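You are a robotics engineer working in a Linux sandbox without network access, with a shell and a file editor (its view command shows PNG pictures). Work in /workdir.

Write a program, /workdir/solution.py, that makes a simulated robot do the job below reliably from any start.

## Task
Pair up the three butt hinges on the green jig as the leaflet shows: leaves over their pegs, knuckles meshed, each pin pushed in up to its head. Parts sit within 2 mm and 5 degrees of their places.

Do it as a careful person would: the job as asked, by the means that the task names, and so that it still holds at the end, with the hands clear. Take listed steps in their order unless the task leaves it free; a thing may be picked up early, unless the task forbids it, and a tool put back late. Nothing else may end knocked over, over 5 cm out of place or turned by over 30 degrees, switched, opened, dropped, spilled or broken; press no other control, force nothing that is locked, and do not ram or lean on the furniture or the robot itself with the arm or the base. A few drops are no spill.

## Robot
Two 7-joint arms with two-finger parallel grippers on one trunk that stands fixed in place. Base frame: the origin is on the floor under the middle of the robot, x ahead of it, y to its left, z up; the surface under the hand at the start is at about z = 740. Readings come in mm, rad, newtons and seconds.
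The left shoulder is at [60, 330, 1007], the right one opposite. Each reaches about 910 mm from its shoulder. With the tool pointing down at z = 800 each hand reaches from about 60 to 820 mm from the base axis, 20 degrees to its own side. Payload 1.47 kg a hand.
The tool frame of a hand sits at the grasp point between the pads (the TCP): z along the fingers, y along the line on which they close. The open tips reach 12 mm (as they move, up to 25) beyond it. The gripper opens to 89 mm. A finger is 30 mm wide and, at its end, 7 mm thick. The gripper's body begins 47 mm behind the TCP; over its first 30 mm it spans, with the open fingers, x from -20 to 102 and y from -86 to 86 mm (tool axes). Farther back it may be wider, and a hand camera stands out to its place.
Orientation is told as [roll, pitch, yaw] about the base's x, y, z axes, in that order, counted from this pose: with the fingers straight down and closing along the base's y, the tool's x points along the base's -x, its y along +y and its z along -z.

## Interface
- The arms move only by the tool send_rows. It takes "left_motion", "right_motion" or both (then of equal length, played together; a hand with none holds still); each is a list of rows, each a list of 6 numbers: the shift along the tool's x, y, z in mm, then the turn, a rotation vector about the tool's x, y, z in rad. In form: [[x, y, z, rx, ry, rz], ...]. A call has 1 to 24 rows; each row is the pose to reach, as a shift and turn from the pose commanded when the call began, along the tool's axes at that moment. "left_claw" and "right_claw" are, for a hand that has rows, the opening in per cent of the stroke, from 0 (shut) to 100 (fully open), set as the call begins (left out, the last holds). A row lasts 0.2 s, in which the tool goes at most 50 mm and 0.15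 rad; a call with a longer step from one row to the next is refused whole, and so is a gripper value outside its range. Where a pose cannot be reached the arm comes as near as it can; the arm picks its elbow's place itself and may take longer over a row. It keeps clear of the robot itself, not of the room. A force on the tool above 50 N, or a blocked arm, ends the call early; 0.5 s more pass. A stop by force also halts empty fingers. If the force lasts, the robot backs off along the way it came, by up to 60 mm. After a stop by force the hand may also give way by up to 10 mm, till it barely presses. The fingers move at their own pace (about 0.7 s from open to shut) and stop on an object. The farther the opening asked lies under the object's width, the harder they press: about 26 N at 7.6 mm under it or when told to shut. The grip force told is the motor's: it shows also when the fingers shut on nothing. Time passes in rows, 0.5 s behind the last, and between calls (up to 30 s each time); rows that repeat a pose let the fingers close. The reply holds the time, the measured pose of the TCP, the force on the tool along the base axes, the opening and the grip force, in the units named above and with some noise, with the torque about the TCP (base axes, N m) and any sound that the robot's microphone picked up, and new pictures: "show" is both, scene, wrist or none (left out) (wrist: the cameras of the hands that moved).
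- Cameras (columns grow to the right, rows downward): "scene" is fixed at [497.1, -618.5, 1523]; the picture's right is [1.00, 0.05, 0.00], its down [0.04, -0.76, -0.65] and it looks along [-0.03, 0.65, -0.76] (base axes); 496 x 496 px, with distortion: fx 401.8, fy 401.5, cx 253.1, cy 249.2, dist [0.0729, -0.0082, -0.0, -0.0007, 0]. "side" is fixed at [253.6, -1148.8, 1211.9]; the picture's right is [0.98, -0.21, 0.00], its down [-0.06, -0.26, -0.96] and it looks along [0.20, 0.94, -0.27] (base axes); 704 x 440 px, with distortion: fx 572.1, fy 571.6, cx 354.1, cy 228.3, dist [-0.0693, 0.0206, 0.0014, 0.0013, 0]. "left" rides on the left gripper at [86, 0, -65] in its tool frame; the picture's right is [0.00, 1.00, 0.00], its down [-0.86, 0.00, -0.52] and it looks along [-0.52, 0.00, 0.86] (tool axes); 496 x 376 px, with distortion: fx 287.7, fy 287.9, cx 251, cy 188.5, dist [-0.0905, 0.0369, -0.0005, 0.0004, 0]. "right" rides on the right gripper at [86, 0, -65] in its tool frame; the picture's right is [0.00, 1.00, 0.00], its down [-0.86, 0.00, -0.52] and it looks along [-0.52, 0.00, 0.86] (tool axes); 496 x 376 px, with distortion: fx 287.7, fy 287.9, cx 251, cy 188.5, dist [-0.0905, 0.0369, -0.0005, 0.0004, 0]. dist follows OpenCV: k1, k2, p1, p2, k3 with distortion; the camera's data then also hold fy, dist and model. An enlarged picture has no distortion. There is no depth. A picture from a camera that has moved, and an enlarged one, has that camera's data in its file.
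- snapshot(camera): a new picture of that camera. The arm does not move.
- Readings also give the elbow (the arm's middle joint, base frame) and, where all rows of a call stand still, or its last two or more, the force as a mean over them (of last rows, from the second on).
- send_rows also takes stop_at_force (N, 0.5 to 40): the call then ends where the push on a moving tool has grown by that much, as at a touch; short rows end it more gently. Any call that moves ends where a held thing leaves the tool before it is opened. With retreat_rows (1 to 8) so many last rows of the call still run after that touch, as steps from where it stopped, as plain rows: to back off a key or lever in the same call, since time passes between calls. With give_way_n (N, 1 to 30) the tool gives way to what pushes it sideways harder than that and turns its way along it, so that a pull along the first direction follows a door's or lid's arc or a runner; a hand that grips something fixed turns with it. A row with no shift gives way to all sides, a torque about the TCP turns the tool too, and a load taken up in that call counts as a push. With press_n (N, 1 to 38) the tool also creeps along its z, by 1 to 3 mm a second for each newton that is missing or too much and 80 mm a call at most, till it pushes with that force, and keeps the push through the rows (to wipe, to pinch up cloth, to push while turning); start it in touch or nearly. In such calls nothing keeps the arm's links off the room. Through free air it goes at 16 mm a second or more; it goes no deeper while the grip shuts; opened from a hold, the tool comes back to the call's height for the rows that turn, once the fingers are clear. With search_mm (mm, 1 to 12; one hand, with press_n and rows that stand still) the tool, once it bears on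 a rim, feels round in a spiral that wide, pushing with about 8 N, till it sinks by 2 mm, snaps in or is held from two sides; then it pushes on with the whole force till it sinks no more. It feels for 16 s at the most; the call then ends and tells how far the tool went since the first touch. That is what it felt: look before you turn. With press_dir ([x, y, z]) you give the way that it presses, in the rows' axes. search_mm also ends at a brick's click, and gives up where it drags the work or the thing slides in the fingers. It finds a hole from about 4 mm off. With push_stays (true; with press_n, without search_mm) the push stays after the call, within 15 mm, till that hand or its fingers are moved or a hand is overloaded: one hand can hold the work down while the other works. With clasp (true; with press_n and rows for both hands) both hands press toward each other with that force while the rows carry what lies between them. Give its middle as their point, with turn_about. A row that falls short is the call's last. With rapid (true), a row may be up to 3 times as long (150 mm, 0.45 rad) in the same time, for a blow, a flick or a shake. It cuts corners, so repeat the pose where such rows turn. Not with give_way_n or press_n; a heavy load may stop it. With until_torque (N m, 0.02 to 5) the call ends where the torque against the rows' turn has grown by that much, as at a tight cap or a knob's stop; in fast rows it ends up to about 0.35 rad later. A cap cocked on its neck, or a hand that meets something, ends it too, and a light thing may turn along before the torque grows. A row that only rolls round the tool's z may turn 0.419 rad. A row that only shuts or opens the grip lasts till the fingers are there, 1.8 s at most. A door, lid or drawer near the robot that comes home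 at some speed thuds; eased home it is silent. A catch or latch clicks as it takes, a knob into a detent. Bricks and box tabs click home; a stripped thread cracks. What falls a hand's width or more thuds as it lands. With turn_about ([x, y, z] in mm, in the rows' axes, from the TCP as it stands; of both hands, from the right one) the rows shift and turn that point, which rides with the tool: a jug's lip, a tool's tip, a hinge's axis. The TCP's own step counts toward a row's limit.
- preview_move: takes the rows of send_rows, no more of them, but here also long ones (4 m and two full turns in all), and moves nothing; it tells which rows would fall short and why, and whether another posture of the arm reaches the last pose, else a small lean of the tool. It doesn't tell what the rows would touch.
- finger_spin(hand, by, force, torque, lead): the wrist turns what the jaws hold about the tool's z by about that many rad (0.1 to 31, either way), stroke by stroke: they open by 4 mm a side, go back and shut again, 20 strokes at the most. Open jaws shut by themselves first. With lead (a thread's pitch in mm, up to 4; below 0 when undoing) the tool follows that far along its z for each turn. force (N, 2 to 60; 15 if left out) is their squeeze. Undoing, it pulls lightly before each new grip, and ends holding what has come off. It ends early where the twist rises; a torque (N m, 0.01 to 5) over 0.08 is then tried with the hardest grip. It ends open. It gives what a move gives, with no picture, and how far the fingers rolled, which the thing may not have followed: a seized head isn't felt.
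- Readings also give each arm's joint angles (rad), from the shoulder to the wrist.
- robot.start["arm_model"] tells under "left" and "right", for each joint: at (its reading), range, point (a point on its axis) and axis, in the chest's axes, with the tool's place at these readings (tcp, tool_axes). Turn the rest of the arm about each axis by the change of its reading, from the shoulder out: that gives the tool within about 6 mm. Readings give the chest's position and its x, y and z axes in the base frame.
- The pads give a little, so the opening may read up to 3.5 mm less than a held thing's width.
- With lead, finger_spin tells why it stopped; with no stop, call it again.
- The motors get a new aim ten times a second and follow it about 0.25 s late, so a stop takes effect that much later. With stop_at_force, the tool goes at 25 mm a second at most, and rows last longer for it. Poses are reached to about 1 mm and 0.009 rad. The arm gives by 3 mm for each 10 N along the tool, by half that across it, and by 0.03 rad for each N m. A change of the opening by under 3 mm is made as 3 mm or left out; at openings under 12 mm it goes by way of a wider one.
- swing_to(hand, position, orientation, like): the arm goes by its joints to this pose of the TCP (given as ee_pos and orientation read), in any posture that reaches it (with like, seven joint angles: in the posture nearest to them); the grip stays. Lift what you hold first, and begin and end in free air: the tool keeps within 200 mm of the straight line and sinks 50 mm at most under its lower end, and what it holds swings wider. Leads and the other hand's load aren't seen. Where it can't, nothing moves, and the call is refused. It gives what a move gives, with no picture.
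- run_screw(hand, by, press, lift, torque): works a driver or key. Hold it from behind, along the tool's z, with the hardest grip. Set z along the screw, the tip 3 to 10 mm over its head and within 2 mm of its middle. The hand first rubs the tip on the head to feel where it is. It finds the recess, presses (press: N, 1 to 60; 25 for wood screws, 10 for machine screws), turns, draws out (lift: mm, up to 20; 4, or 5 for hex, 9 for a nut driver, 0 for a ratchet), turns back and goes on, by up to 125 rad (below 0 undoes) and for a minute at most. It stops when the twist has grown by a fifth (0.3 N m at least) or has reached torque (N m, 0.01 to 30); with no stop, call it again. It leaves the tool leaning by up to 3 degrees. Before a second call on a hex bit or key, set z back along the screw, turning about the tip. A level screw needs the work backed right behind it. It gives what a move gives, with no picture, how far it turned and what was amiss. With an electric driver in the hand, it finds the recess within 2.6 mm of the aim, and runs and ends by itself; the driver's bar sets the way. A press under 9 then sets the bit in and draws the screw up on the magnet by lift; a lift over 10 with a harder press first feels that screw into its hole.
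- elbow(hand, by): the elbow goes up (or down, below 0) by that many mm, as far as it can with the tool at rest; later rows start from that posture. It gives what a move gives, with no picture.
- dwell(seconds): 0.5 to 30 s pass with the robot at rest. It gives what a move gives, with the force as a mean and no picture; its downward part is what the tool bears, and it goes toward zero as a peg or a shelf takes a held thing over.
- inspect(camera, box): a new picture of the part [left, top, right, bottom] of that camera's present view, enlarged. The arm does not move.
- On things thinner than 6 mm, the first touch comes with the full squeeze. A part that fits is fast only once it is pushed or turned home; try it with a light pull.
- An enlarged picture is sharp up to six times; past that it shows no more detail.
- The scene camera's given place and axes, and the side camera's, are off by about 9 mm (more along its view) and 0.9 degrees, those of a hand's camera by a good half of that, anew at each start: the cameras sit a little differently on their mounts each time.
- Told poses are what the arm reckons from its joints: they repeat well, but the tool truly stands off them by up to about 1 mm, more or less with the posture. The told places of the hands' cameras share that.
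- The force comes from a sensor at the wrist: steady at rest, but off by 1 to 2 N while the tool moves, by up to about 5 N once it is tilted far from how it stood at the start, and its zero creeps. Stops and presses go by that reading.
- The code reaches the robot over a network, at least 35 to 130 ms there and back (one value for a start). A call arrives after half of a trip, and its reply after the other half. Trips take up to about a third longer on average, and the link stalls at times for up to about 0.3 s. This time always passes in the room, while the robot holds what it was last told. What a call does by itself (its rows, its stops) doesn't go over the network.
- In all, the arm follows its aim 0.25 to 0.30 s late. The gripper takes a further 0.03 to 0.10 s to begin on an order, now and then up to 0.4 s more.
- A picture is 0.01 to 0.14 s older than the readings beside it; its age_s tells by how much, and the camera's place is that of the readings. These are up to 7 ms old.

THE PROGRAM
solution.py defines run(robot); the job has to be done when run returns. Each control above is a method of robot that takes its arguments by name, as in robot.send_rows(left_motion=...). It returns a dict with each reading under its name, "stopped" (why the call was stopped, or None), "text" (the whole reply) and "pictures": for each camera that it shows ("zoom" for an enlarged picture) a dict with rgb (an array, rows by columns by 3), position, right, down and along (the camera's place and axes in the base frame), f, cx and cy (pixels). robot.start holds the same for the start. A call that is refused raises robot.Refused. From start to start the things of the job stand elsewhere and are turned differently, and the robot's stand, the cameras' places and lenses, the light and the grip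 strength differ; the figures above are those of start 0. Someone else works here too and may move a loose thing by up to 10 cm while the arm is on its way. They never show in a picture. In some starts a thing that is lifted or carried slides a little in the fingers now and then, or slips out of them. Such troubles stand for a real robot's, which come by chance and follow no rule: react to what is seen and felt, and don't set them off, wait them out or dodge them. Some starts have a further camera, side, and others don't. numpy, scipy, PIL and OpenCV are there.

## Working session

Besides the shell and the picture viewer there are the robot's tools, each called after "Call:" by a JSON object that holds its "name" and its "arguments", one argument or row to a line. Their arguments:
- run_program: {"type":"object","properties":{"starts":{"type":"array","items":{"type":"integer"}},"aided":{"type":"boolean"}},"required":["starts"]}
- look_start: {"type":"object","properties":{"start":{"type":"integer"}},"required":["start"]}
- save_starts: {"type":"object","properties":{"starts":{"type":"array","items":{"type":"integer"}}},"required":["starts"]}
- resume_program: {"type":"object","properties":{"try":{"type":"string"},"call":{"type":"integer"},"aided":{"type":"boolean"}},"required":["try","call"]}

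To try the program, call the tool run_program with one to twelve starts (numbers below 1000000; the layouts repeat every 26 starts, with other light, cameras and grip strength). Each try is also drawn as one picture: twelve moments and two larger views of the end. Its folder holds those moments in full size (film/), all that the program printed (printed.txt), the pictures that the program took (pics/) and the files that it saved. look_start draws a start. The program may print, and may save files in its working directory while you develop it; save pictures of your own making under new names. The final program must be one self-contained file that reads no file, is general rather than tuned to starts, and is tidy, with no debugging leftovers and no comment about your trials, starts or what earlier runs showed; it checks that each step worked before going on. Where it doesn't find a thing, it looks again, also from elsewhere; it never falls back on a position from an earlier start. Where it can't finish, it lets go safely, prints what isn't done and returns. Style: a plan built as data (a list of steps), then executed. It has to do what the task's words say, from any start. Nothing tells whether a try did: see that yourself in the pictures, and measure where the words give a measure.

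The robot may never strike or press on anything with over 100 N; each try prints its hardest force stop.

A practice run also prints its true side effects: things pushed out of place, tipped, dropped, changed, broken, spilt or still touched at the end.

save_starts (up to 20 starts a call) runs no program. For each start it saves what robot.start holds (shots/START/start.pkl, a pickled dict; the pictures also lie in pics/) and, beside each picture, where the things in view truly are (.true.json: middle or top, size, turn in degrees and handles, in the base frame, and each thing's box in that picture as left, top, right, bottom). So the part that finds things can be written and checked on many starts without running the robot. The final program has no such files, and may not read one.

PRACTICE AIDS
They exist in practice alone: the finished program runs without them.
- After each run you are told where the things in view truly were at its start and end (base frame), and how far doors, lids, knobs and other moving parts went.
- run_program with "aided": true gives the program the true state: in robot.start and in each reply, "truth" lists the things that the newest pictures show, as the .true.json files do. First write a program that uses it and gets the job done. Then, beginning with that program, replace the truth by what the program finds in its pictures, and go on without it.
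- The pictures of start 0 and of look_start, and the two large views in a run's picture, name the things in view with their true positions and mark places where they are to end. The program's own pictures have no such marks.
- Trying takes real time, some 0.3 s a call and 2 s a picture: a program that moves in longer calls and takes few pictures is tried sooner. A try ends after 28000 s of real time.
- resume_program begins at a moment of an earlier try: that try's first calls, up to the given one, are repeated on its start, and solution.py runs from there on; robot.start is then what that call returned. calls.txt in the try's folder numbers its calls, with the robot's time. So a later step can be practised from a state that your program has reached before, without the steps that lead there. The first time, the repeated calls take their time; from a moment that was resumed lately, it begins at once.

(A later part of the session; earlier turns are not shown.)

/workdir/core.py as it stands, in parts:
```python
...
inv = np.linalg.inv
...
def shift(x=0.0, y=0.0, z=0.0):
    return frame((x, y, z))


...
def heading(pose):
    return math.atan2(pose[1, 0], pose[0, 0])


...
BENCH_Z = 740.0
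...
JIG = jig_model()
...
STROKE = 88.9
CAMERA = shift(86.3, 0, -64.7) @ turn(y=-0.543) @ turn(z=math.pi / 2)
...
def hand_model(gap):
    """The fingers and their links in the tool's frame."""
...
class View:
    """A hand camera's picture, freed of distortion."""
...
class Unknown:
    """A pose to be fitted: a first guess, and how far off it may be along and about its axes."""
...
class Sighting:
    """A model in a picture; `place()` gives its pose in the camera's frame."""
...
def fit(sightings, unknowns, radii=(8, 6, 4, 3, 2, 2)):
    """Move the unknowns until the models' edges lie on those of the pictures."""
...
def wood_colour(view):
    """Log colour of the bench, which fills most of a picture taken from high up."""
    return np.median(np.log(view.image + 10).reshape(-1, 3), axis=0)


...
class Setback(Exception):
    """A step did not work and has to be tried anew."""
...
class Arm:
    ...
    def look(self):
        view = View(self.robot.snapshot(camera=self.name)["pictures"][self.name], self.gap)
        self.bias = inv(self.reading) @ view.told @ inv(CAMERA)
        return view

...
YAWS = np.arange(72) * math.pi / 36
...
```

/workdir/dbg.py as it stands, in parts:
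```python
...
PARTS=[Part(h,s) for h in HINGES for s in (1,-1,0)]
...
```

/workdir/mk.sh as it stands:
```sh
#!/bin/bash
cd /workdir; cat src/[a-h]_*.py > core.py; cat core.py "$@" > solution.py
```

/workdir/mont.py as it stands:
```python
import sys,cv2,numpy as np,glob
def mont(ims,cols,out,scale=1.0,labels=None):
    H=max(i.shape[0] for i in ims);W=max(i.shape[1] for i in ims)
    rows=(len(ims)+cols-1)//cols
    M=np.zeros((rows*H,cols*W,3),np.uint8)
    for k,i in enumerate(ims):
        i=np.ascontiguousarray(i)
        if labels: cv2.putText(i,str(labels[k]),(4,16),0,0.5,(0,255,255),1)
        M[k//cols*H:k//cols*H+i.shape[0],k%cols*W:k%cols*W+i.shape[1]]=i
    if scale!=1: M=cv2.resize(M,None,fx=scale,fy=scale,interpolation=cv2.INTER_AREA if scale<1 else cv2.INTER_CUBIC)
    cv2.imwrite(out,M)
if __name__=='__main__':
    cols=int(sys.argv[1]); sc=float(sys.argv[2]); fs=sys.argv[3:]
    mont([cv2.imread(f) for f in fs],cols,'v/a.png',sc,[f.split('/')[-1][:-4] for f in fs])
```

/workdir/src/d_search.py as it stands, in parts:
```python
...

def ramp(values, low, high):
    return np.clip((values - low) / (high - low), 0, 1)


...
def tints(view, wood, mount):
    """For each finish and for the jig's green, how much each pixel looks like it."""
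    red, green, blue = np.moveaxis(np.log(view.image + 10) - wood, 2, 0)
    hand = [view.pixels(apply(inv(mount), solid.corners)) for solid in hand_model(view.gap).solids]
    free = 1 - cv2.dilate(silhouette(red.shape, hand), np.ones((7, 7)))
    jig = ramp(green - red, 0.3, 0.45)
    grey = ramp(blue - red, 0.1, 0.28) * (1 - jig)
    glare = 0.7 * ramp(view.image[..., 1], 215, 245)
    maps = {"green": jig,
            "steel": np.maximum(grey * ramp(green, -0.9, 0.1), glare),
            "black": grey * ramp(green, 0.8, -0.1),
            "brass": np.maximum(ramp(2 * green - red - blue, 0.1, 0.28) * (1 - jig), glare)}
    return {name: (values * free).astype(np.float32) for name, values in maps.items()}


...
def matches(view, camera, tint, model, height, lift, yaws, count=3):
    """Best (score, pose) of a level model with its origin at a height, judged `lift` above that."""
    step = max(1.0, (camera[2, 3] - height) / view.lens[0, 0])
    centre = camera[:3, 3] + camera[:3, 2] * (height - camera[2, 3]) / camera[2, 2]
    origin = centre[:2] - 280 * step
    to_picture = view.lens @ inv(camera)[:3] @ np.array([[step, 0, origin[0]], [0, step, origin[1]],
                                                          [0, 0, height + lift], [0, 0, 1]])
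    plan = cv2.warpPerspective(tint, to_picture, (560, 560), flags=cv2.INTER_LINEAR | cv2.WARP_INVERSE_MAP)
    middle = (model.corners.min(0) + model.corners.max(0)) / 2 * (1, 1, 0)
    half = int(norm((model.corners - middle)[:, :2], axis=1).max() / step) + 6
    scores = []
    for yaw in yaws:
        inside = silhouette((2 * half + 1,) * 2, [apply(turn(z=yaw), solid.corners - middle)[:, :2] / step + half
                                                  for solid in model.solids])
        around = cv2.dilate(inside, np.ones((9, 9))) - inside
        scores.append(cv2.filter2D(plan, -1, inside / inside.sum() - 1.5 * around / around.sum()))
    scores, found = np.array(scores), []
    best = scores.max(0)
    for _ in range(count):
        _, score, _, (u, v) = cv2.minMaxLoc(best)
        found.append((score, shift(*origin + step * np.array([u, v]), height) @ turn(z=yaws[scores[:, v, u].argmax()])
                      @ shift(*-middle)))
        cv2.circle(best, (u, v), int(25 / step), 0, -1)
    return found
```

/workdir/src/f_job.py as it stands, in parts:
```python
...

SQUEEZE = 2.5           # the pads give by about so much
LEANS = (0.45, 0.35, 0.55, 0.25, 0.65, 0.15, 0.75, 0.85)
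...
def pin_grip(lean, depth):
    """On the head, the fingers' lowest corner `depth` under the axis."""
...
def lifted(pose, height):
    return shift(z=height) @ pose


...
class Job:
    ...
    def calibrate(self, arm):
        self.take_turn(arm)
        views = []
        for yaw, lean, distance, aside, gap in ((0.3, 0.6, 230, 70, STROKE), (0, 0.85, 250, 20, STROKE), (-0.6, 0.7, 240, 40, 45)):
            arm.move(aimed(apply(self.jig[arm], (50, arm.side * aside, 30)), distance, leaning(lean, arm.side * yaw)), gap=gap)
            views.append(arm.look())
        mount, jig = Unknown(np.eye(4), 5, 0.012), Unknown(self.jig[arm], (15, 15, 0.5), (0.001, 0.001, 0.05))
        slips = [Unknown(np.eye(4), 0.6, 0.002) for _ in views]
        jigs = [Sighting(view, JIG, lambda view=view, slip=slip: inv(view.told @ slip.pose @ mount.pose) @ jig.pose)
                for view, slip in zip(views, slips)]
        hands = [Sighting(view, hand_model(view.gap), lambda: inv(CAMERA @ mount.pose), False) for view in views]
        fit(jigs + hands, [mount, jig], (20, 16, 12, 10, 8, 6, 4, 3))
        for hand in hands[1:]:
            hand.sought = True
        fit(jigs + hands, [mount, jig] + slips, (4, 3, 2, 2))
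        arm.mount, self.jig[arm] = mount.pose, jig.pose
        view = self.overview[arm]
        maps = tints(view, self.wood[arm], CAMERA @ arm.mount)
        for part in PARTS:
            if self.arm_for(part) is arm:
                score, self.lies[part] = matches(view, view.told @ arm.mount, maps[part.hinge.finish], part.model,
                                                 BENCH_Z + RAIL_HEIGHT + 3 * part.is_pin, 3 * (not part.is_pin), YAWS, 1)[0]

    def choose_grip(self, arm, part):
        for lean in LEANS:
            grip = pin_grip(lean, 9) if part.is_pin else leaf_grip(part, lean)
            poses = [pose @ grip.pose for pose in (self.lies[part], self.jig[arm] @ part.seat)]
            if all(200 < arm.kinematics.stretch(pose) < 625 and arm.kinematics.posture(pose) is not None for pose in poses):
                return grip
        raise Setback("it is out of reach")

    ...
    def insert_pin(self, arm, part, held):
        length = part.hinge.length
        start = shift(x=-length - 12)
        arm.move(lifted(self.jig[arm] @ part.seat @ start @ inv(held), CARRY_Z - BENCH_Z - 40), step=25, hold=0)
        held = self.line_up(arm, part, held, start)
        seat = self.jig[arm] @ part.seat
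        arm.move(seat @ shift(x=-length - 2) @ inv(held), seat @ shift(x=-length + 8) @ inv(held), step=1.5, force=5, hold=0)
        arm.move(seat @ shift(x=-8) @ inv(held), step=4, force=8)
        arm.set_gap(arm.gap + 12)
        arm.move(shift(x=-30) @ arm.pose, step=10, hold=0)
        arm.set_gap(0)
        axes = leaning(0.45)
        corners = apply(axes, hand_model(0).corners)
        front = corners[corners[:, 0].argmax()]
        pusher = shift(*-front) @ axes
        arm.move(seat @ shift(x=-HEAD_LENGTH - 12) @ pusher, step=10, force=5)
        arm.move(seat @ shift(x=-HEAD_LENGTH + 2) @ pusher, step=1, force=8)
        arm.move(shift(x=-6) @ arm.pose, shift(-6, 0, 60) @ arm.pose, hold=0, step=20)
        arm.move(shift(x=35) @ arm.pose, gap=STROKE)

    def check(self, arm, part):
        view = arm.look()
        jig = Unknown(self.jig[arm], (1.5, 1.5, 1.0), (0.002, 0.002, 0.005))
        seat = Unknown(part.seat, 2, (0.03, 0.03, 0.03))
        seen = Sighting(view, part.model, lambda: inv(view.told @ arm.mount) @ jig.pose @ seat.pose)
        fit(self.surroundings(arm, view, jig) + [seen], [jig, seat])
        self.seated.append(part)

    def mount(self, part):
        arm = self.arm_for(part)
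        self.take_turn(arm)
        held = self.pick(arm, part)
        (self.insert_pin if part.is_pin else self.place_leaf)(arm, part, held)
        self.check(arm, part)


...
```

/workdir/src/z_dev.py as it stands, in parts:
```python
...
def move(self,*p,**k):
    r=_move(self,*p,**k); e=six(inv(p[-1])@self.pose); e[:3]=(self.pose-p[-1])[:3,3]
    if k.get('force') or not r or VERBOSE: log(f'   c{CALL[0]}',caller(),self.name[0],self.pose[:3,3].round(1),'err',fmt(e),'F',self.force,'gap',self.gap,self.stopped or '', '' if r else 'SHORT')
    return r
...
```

View /workdir/v/a.png

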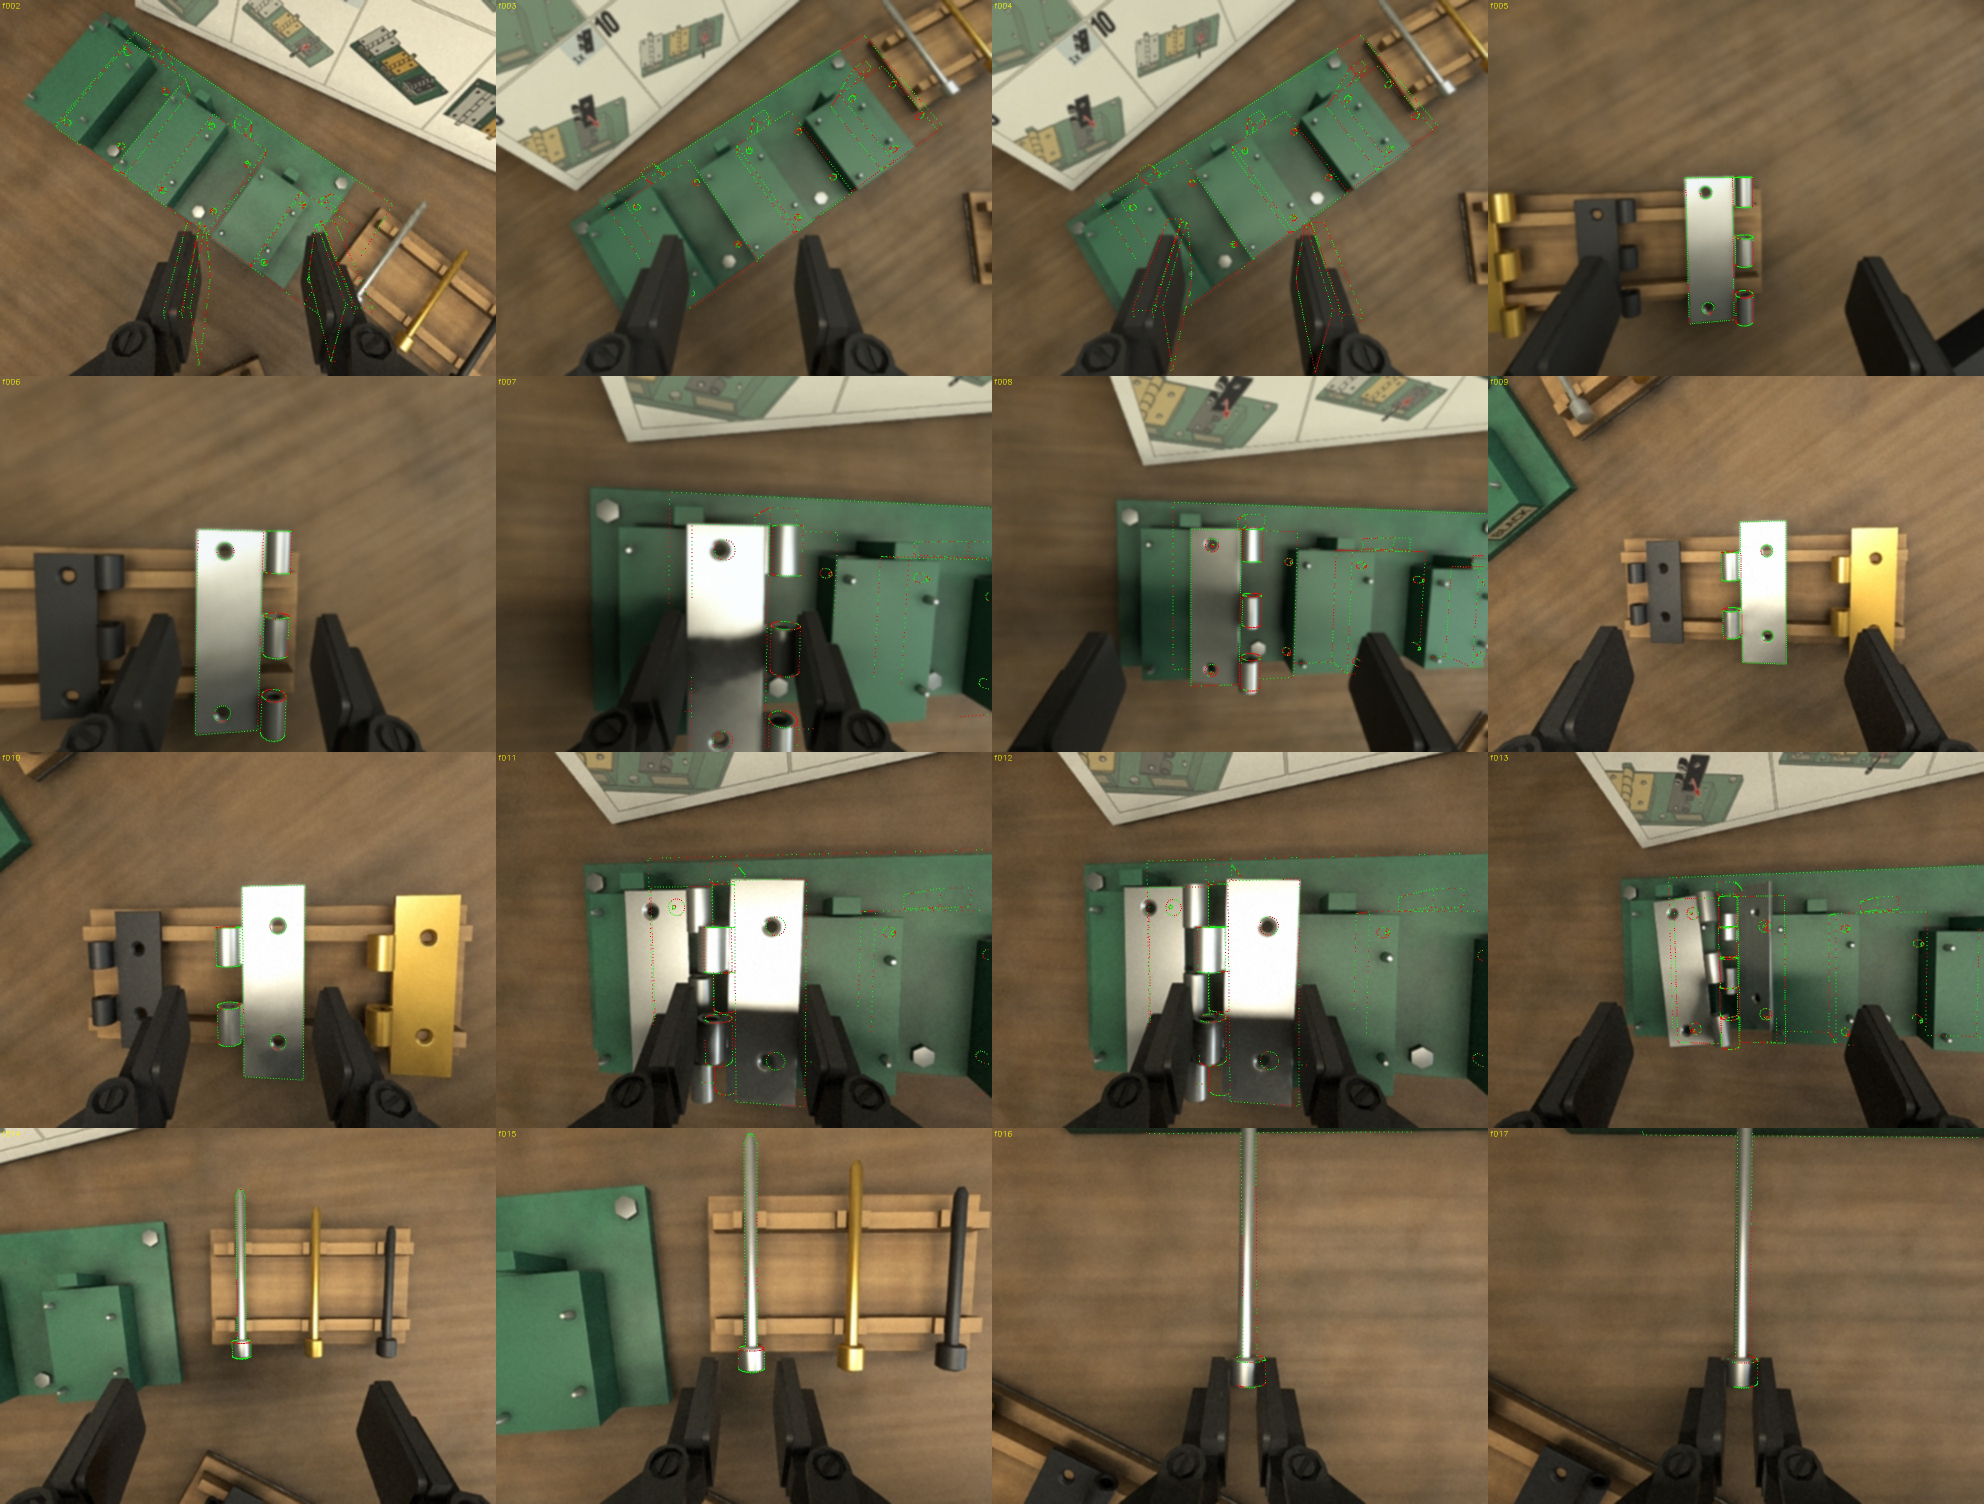

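```bash
cd /workdir && python3 - <<'E'
s=open('src/d_search.py').read()
s=s.replace("(values * free).astype","(values * free + UNSEEN * (1 - free)).astype").replace("cv2.WARP_INVERSE_MAP)","cv2.WARP_INVERSE_MAP,\n                               borderValue=UNSEEN)")
s=s.replace("def ramp(","UNSEEN = 0.3            # the tint taken for places that a picture does not show\n\n\ndef ramp(")
open('src/d_search.py','w').write(s)
s=open('src/f_job.py').read()
s=s.replace("SQUEEZE = 2.5 ","SQUEEZE = 0.0 ")
s=s.replace("((0.3, 0.6, 230, 70, STROKE), (0, 0.85, 250, 20, STROKE), (-0.6, 0.7, 240, 40, 45))","((0, 0.85, 290, 0, STROKE), (0.3, 0.6, 230, 60, STROKE), (-0.6, 0.7, 240, 40, 45))")
s=s.replace("""            views.append(arm.look())
""","""            views.append(arm.look())
            if len(views) == 1:
                green = tints(views[0], self.wood[arm], CAMERA)["green"]
                self.jig[arm] = matches(views[0], views[0].told, green, JIG, BENCH_Z, 15, np.linspace(-0.2, 0.2, 17), 1)[0][1]
""")
s=s.replace("        arm.mount, self.jig[arm] = mount.pose, jig.pose\n","        if min(seen.support for seen in jigs) < 0.55:\n            raise Setback(\"the jig is not clearly seen\")\n        arm.mount, self.jig[arm] = mount.pose, jig.pose\n")
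s=s.replace("for lean in LEANS:","for lean in sorted(LEANS, key=lambda lean: abs(lean - (0.76 if part.is_pin else 0.46))):")
s=s.replace("pin_grip(lean, 9)","pin_grip(lean, 8)")
s=s.replace("seat @ shift(x=-8) @ inv(held), step=4, force=8)","seat @ shift(x=-8) @ inv(held), step=4, force=8, hold=0)\n        arm.move(seat @ shift(x=1.5) @ inv(held), step=1, force=8)")
i=s.index("        arm.move(shift(x=-30) @ arm.pose, step=10, hold=0)"); j=s.index("    def check")
s=s[:i]+"        arm.move(lifted(arm.pose, 20), step=6, hold=0)\n        arm.move(shift(10, 0, 45) @ arm.pose, gap=STROKE)\n\n"+s[j:]
open('src/f_job.py','w').write(s)
s=open('src/z_dev.py').read()
s=s.replace("self.stopped or '', ''","(self.stopped or '')[:60], ''")
open('src/z_dev.py','w').write(s)
E
./mk.sh src/z_dev.py
```

```text
(no output)
```

Call:
{"name": "run_program", "arguments": {
  "starts": [0],
  "aided": true
}}

```text
start 0: the program ran to its end; ended at 288 s after 173 calls; force stops 0; side effects: none; picture: runs/011_start0/film.png
truly, at the start (base frame, mm): steel three-knuckle leaf middle [378.0, 135.0, 768.0], turned 61.0 degrees; steel two-knuckle leaf middle [466.0, -189.0, 768.0], turned -123.0 degrees; steel button-head pin middle [690.0, -162.0, 765.0], turned -94.0 degrees; brass three-knuckle leaf middle [448.0, 260.0, 768.0], turned 61.0 degrees; brass two-knuckle leaf middle [426.0, -249.0, 768.0], turned -123.0 degrees; brass button-head pin middle [681.0, -212.0, 765.0], turned -94.0 degrees; black three-knuckle leaf middle [413.0, 198.0, 768.0], turned 61.0 degrees; black two-knuckle leaf middle [505.0, -129.0, 768.0], turned -123.0 degrees; black button-head pin middle [671.0, -261.0, 765.0], turned -94.0 degrees; parts board middle [466.0,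 -189.0, 751.0], turned -123.0 degrees; parts board middle [413.0, 198.0, 751.0], turned -119.0 degrees; pin cradle middle [678.0, -211.0, 752.0], turned -94.0 degrees
truly, at the end (base frame, mm): steel three-knuckle leaf middle [378.0, 134.0, 768.0], turned 60.0 degrees; steel two-knuckle leaf middle [664.0, 122.0, 780.0], turned -90.0 degrees; steel button-head pin middle [658.0, 138.0, 780.0], turned -90.0 degrees; brass three-knuckle leaf middle [658.0, 54.0, 780.0], turned 90.0 degrees; brass two-knuckle leaf middle [658.0, 25.0, 780.0], turned -90.0 degrees; brass button-head pin middle [651.0, 40.0, 780.0], turned -90.0 degrees; black three-knuckle leaf middle [652.0, -45.0, 780.0], turned 90.0 degrees; black two-knuckle leaf middle [652.0, -71.0, 780.0], turned -90.0 degrees; black button-head pin middle [671.0, -261.0, 765.0], turned -94.0 degrees; pin cradle middle [678.0, -211.0, 752.0], turned -94.0 degrees; parts board middle [466.0, -189.0, 751.0], turned -123.0 degrees; leaflet middle [885.0, -21.0, 873.0], turned -81.0 degrees; parts board middle [413.0, 198.0, 751.0], turned -119.0 degrees
EXC     ~~~~~~^^^^^^^^^^^
  File "solution.py", line 780, in mount
    held = self.pick(arm, part)
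  File "solution.py", line 711, in pick
    grip = self.choose_grip(arm, part)
  File "solution.py", line 695, in choose_grip
    raise Setback("it is out of reach")
<run_path>.Setback: it is out of reach
```

```bash
cd /workdir && head -75 runs/011_start0/dev.txt | cut -c1-200; python3 mont.py 4 0.5 runs/011_start0/f00[4-9].jpg runs/011_start0/f01[0-9].jpg
```

```text
   fit1 calibrate [0.1 -1.4 -5.5|-6 3 -2] [-0.2 -7.4 -0.1|1 -0 18] sup 0.84/1.0 0.91/0.9 0.90/0.9
   fit2 calibrate [-0.6 -1.6 -5.5|-7 4 -8] [-0.7 -7.3 -0.1|0 -0 24] [-0.0 0.1 0.2|-0 -0 1] sup 0.90/1.0 0.94/0.9 0.94/0.9 0.69/0.9 0.55/1.0
   fit3 calibrate [3.2 -2.4 -0.1|-6 -5 1] [0.9 0.6 -0.2|-1 -0 -2] sup 0.83/1.0 0.86/0.9 0.85/0.9
   fit4 calibrate [3.1 -2.2 0.7|-7 -6 -2] [0.7 0.8 -0.8|-0 -0 1] [-0.2 -0.1 -0.1|0 1 0] sup 0.86/1.0 0.87/0.9 0.86/0.9 0.82/0.8 0.60/0.9
== steel three-knuckle leaf call 20
   fit5 measure_loose [0.2 -0.0 -0.9|3 0 14] sup 0.71/1.0
   fit6 measure_loose [-0.1 -0.1 -0.3|2 2 1] sup 0.75/1.0
   c25 pick l [378.4 137.8 783.7] err [0.0 -0.3 -0.5|1 -1 6] F [-0.1  0.3  0.4] gap 54.9  
   c26 gap 44.4 F [-0.1  0.3  0.3] 
   c28 pick l [378.5 137.6 825.6] err [0.3 -0.4 -2.1|-4 -1 -2] F [-0.2  0.2  0.1] gap 0.0 stopped in row 3 (left hand): the held thing left the tool;  SHORT
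   fit7 measure_held [-0.0 -0.4 -0.4|-1 -1 0] [0.5 0.3 0.4|3 16 16] sup 0.85/0.5 0.27/0.6
   fit8 measure_held [-0.3 -0.1 0.2|-1 0 1] [1.3 0.6 0.0|-1 18 6] sup 0.83/0.5 0.25/0.6
   c34 place_leaf l [660.9 156.3 801.9] err [0.4 -0.1 6.5|-4 -5 -1] F [-0.4  0.6  0.5] gap 0.0 stopped in row 12 (left hand): the force on the tool changed SHORT
   c35 gap 10.8 F [ 0.5 -0.5  2.8] 
   fit9 check [0.0 0.3 -0.2|-1 -0 0] [0.1 -1.1 -3.4|-15 -20 -1] sup 0.89/0.7 0.34/0.8
== steel two-knuckle leaf call 38
   fit10 measure_loose [-0.8 0.0 0.2|1 -6 33] sup 0.87/1.0
   fit11 measure_loose [-0.1 0.1 -0.1|-1 3 1] sup 0.85/1.0
   c46 pick r [ 452.3 -184.5  786.3] err [0.6 -0.5 -0.2|1 -4 -2] F [-0.2 -0.4  0.6] gap 54.2  
   c47 gap 44.4 F [-0.5 -0.2  0.5] 
   fit12 measure_held [-0.6 -0.3 -0.3|-2 1 1] [0.3 -0.3 0.3|-3 4 1] sup 0.93/0.3 0.41/0.5 0.83/1.0
   c53 place_leaf r [650.3 119.5 798.8] err [0.5 0.4 -0.5|1 1 1] F [ 0.2 -1.  -0.5] gap 44.4  
   c54 gap 55.6 F [ 0.1 -1.1  0.4] 
   fit13 check [0.1 -0.1 0.1|0 -0 1] [0.3 0.5 0.0|-8 -4 1] sup 0.90/0.5 0.19/0.8 0.90/1.0
== steel pin call 57
   fit14 measure_loose [-0.2 -0.5 -0.2|0 0 14] sup 0.92/1.0
   fit15 measure_loose [0.3 0.4 0.0|-0 -1 -2] sup 0.88/1.0
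   c62 pick r [ 629.1 -157.2  784.5] err [-0.1 -0.1 0.2|-1 -1 -0] F [-0.1 -0.8  1. ] gap 23.4  
   c63 gap 12.9 F [-0.5 -0.7  0.9] 
   fit16 measure_held [0.1 0.1 0.7|-0 -2 -2] [0.0 0.1 -0.6|0 3 6] sup 0.88/0.3 0.15/0.3 0.98/0.2 0.66/1.0
   c69 insert_pin r [504.5 138.1 799.5] err [-0.0 -0.1 -0.6|1 3 -9] F [-0.4 -0.9  0.6] gap 12.9  
   c70 insert_pin r [588.9 138.3 801.3] err [0.4 0.3 1.1|-2 3 -3] F [-0.4 -1.  -0.1] gap 12.9  
   c71 insert_pin r [597.7 138.1 799.8] err [-0.3 0.1 -0.4|-1 -1 3] F [-1.2 -0.3  0.6] gap 12.9  
   c72 gap 24.8 F [-0.2 -0.9  0.8] 
   fit17 check [0.3 -0.1 -0.8|-1 0 0] [-0.4 0.2 -0.0|-0 -2 -4] sup 0.94/0.6 0.25/0.9 0.91/0.9 0.53/0.4
== brass three-knuckle leaf call 75
   fit18 measure_loose [0.3 0.1 -1.4|3 2 14] sup 0.79/1.0
   fit19 measure_loose [-0.0 0.1 -0.2|4 3 1] sup 0.78/1.0
   c83 pick l [447.9 264.  784.9] err [0.4 -0.4 0.2|0 4 1] F [0.1 0.7 0.4] gap 51.4  
   c84 gap 41.3 F [0.  0.4 0.7] 
   fit20 measure_held [0.1 0.2 -0.6|1 2 -2] [0.2 -0.1 -0.0|-0 -0 -4] sup 0.84/0.5 0.14/0.4 0.64/0.7 0.73/0.9
   c90 place_leaf l [656.5  58.2 797.3] err [0.1 0.2 0.3|-2 3 -1] F [ 0.   0.4 -0.6] gap 41.3  
   c91 gap 52.8 F [-0.1  0.4  0.3] 
   fit21 check [-0.1 0.2 -0.4|1 0 1] [0.2 0.2 0.1|15 -5 -2] sup 0.81/0.7 0.20/0.6 0.82/0.8 0.79/1.0
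== brass two-knuckle leaf call 94
   fit22 measure_loose [0.6 0.2 -0.9|3 -1 32] sup 0.88/1.0
   fit23 measure_loose [0.1 -0.0 0.4|-3 2 1] sup 0.93/1.0
   c102 pick r [ 412.7 -245.1  787.1] err [0.3 -0.9 0.7|2 5 -0] F [-0.4 -0.2  0.5] gap 51.4  
   c103 gap 41.3 F [-0.4 -0.2  0.4] 
   fit24 measure_held [0.2 0.3 -0.5|-1 2 -0] [0.0 -0.6 0.3|-7 4 -3] sup 0.86/0.5 0.18/0.6 0.73/0.9 0.44/0.3 0.95/0.4 0.83/1.0
   fit25 measure_held [-0.1 0.0 -0.1|0 1 0] [-0.0 -0.1 -0.0|-10 -1 3] sup 0.86/0.5 0.18/0.6 0.70/0.9 0.42/0.3 0.94/0.5 0.80/1.0
   c111 place_leaf r [643.9  22.2 800.8] err [-0.4 -0.3 0.0|6 -3 -4] F [ 0.1 -0.9 -0.6] gap 41.3  
   c112 gap 52.8 F [ 0.1 -1.2  0.5] 
   fit26 check [0.1 0.0 0.1|-1 0 -0] [-0.4 0.1 -0.0|-1 -4 9] sup 0.86/0.6 0.19/0.7 0.65/0.9 0.85/0.9 0.81/1.0
== brass pin call 115
   fit27 measure_loose [0.1 -0.7 -0.2|-0 -0 17] sup 0.89/1.0
   fit28 measure_loose [-0.0 -0.1 -0.3|0 -1 -0] sup 0.79/1.0
   c120 pick r [ 625.  -208.1  783.9] err [-0.2 -0.7 -0.1|2 1 -0] F [-0.4 -0.9  1.1] gap 23.4  
   c121 gap 12.9 F [-0.5 -1.3  0.9] 
   fit29 measure_held [0.2 -0.2 0.4|2 -1 0] [0.1 -0.8 -0.8|0 -8 17] sup 0.80/0.5 0.22/0.2 0.75/0.3 0.47/0.4 0.76/0.4 0.74/0.4 0.85/1.0
   c127 insert_pin r [517.1  40.3 800.3] err [0.4 -0.3 -0.1|5 -1 -4] F [-0.8 -1.1  0.5] gap 12.9  
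   c128 insert_pin r [588.9  41.  799.9] err [0.2 0.5 -0.4|1 4 1] F [-1.3 -0.3  0. ] gap 12.9  
   c129 insert_pin r [595.5  40.5 800. ] err [-2.7 0.0 -0.3|-4 -6 -8] F [-4.8 -1.4  0.9] gap 12.9  
   c130 gap 24.8 F [-0.7 -0.6  0.9] 
   fit30 check [0.2 0.2 -0.6|0 0 1] [-0.7 -0.4 0.3|0 -10 -39] sup 0.87/0.6 0.20/0.8 0.73/0.9 0.49/0.1 0.80/0.9 0.85/0.9 0.80/0.5
== black three-knuckle leaf call 133
   fit31 measure_loose [1.4 0.3 -0.5|1 0 14] sup 0.82/1.0
   fit32 measure_loose [-0.4 0.5 -0.9|3 2 -1] sup 0.82/1.0
   c141 pick l [413.2 202.1 785.1] err [0.4 0.0 -0.0|3 3 -3] F [0.4 0.6 0.7] gap 48.6  
   c142 gap 38.5 F [0.3 0.7 0.8] 
   fit33 measure_held [-0.1 0.2 0.2|1 1 -1] [-0.4 0.2 -0.7|-3 8 8] sup 0.80/0.3 0.94/0.5 0.70/0.8 0.64/0.1 0.78/1.0
   c148 place_leaf l [650.4 -41.6 797.9] err [-0.2 -0.3 -0.1|1 1 -1] F [0.4 0.4 0.4] gap 38.5  
   c149 gap 49.7 F [0.2 0.5 0.5] 
   fit34 check [0.3 0.0 -0.2|0 -1 1] [-0.3 -0.3 -0.8|20 3 -1] sup 0.81/0.4 0.93/0.6 0.85/0.8 0.24/0.1 0.83/1.0
== black two-knuckle leaf call 152
```

View /workdir/v/a.png

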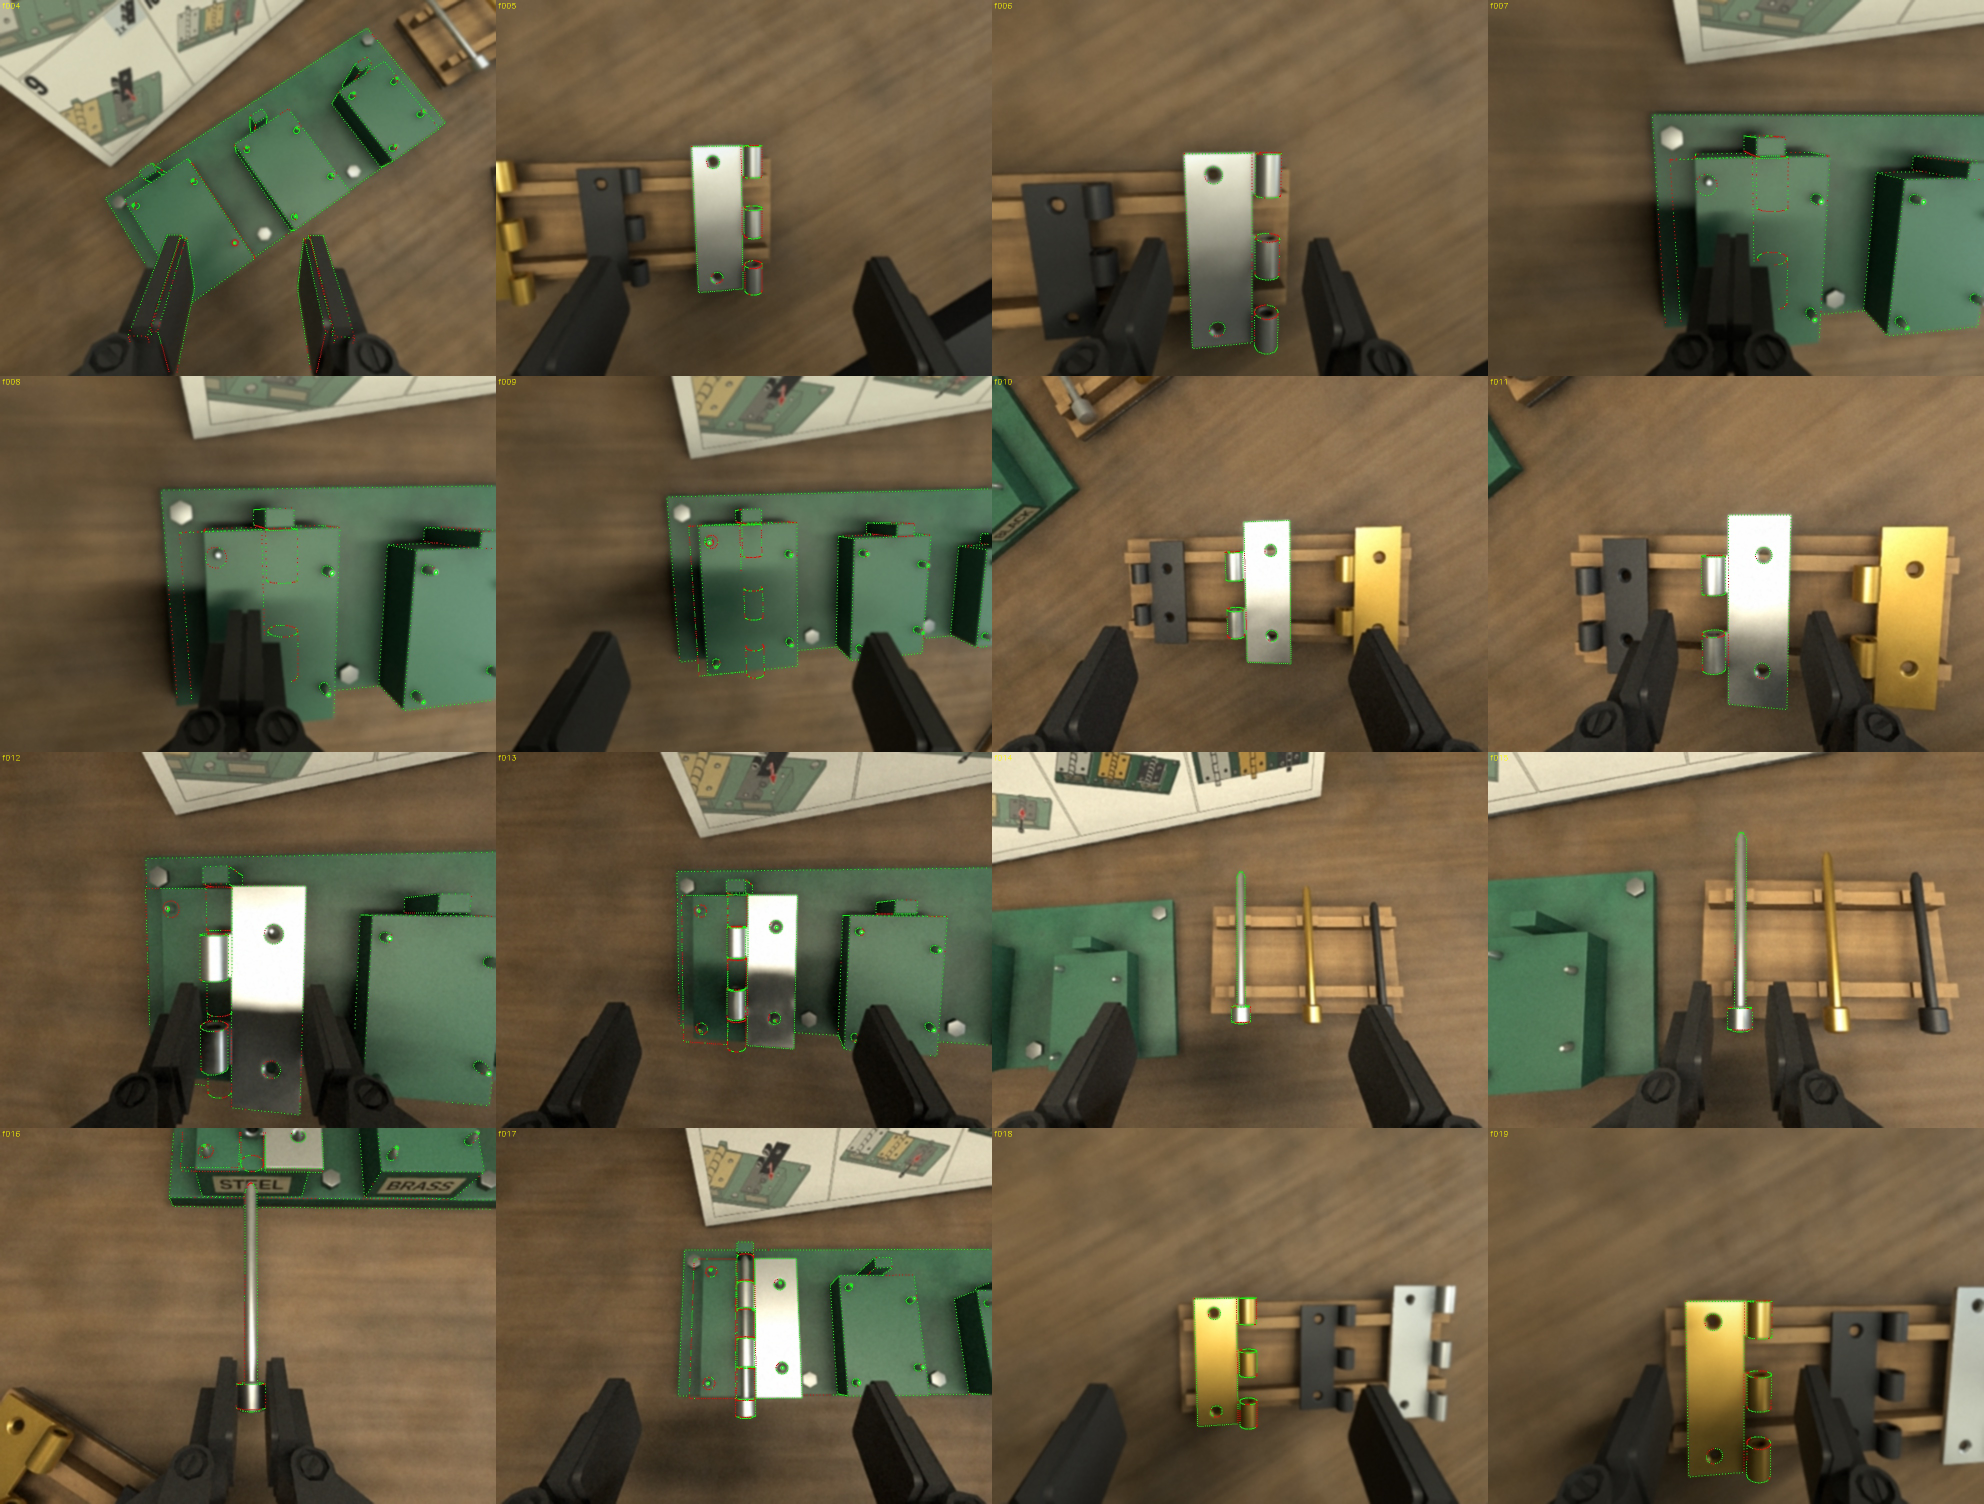

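```bash
cd /workdir && sed -i 's/^PARTS=.*$//' dbg.py && cat > t10.py <<'E'
import pickle
from dbg import *
F=pickle.load(open('runs/011_start0/pics.pkl','rb'))
v=View(F[1][1]['right'],88.9); wood=wood_colour(v); tt=tints(v,wood,CAMERA)
f=lambda x:cv2.cvtColor((x*255).clip(0,255).astype('uint8'),cv2.COLOR_GRAY2BGR)
for p in PARTS[2::3]:
    for sc,P in matches(v,v.told,tt[p.hinge.finish],p.model,765,0,YAWS,4):
        U=Unknown(P,(4,4,1.5),(.01,.01,.06)); S=[Sighting(v,p.model,lambda:inv(v.told)@U.pose),Sighting(v,hand_model(v.gap),lambda:inv(CAMERA),False)]
        fit(S,[U],(3,2,2)); print(p,round(sc,2),P[:2,3],round(heading(P),2),round(S[0].support,2),round(S[0].shown,2))
mont([v.image[...,::-1].astype('uint8'),f(tt['black']),f(tt['steel']),f(tt['brass'])],2,'v/a.png',1.5)
E
python3 t10.py
```

```text
steel pin 0.58 [ 646.753 -160.379] -0.09 0.87 1.0
steel pin 0.4 [ 710.76  -165.091] 3.05 0.47 1.0
steel pin 0.38 [ 670.411 -161.858] -0.09 0.59 1.0
steel pin 0.3 [ 687.102 -163.613] 3.05 0.39 1.0
brass pin 0.68 [ 643.858 -209.696] -0.09 0.9 1.0
brass pin 0.47 [ 695.911 -213.363] 3.05 0.53 1.0
brass pin 0.44 [ 667.516 -211.175] -0.09 0.55 1.0
brass pin 0.31 [ 672.253 -211.884] 3.05 0.36 1.0
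black pin 0.3 [832.175 -41.025] -1.75 0.59 0.73
black pin 0.29 [ 615.175 -108.975] 1.57 0.61 1.0
black pin 0.26 [ 734.292 -167.003] 3.05 0.53 1.0
black pin 0.26 [615.175 -83.838] 1.57 0.65 1.0
```

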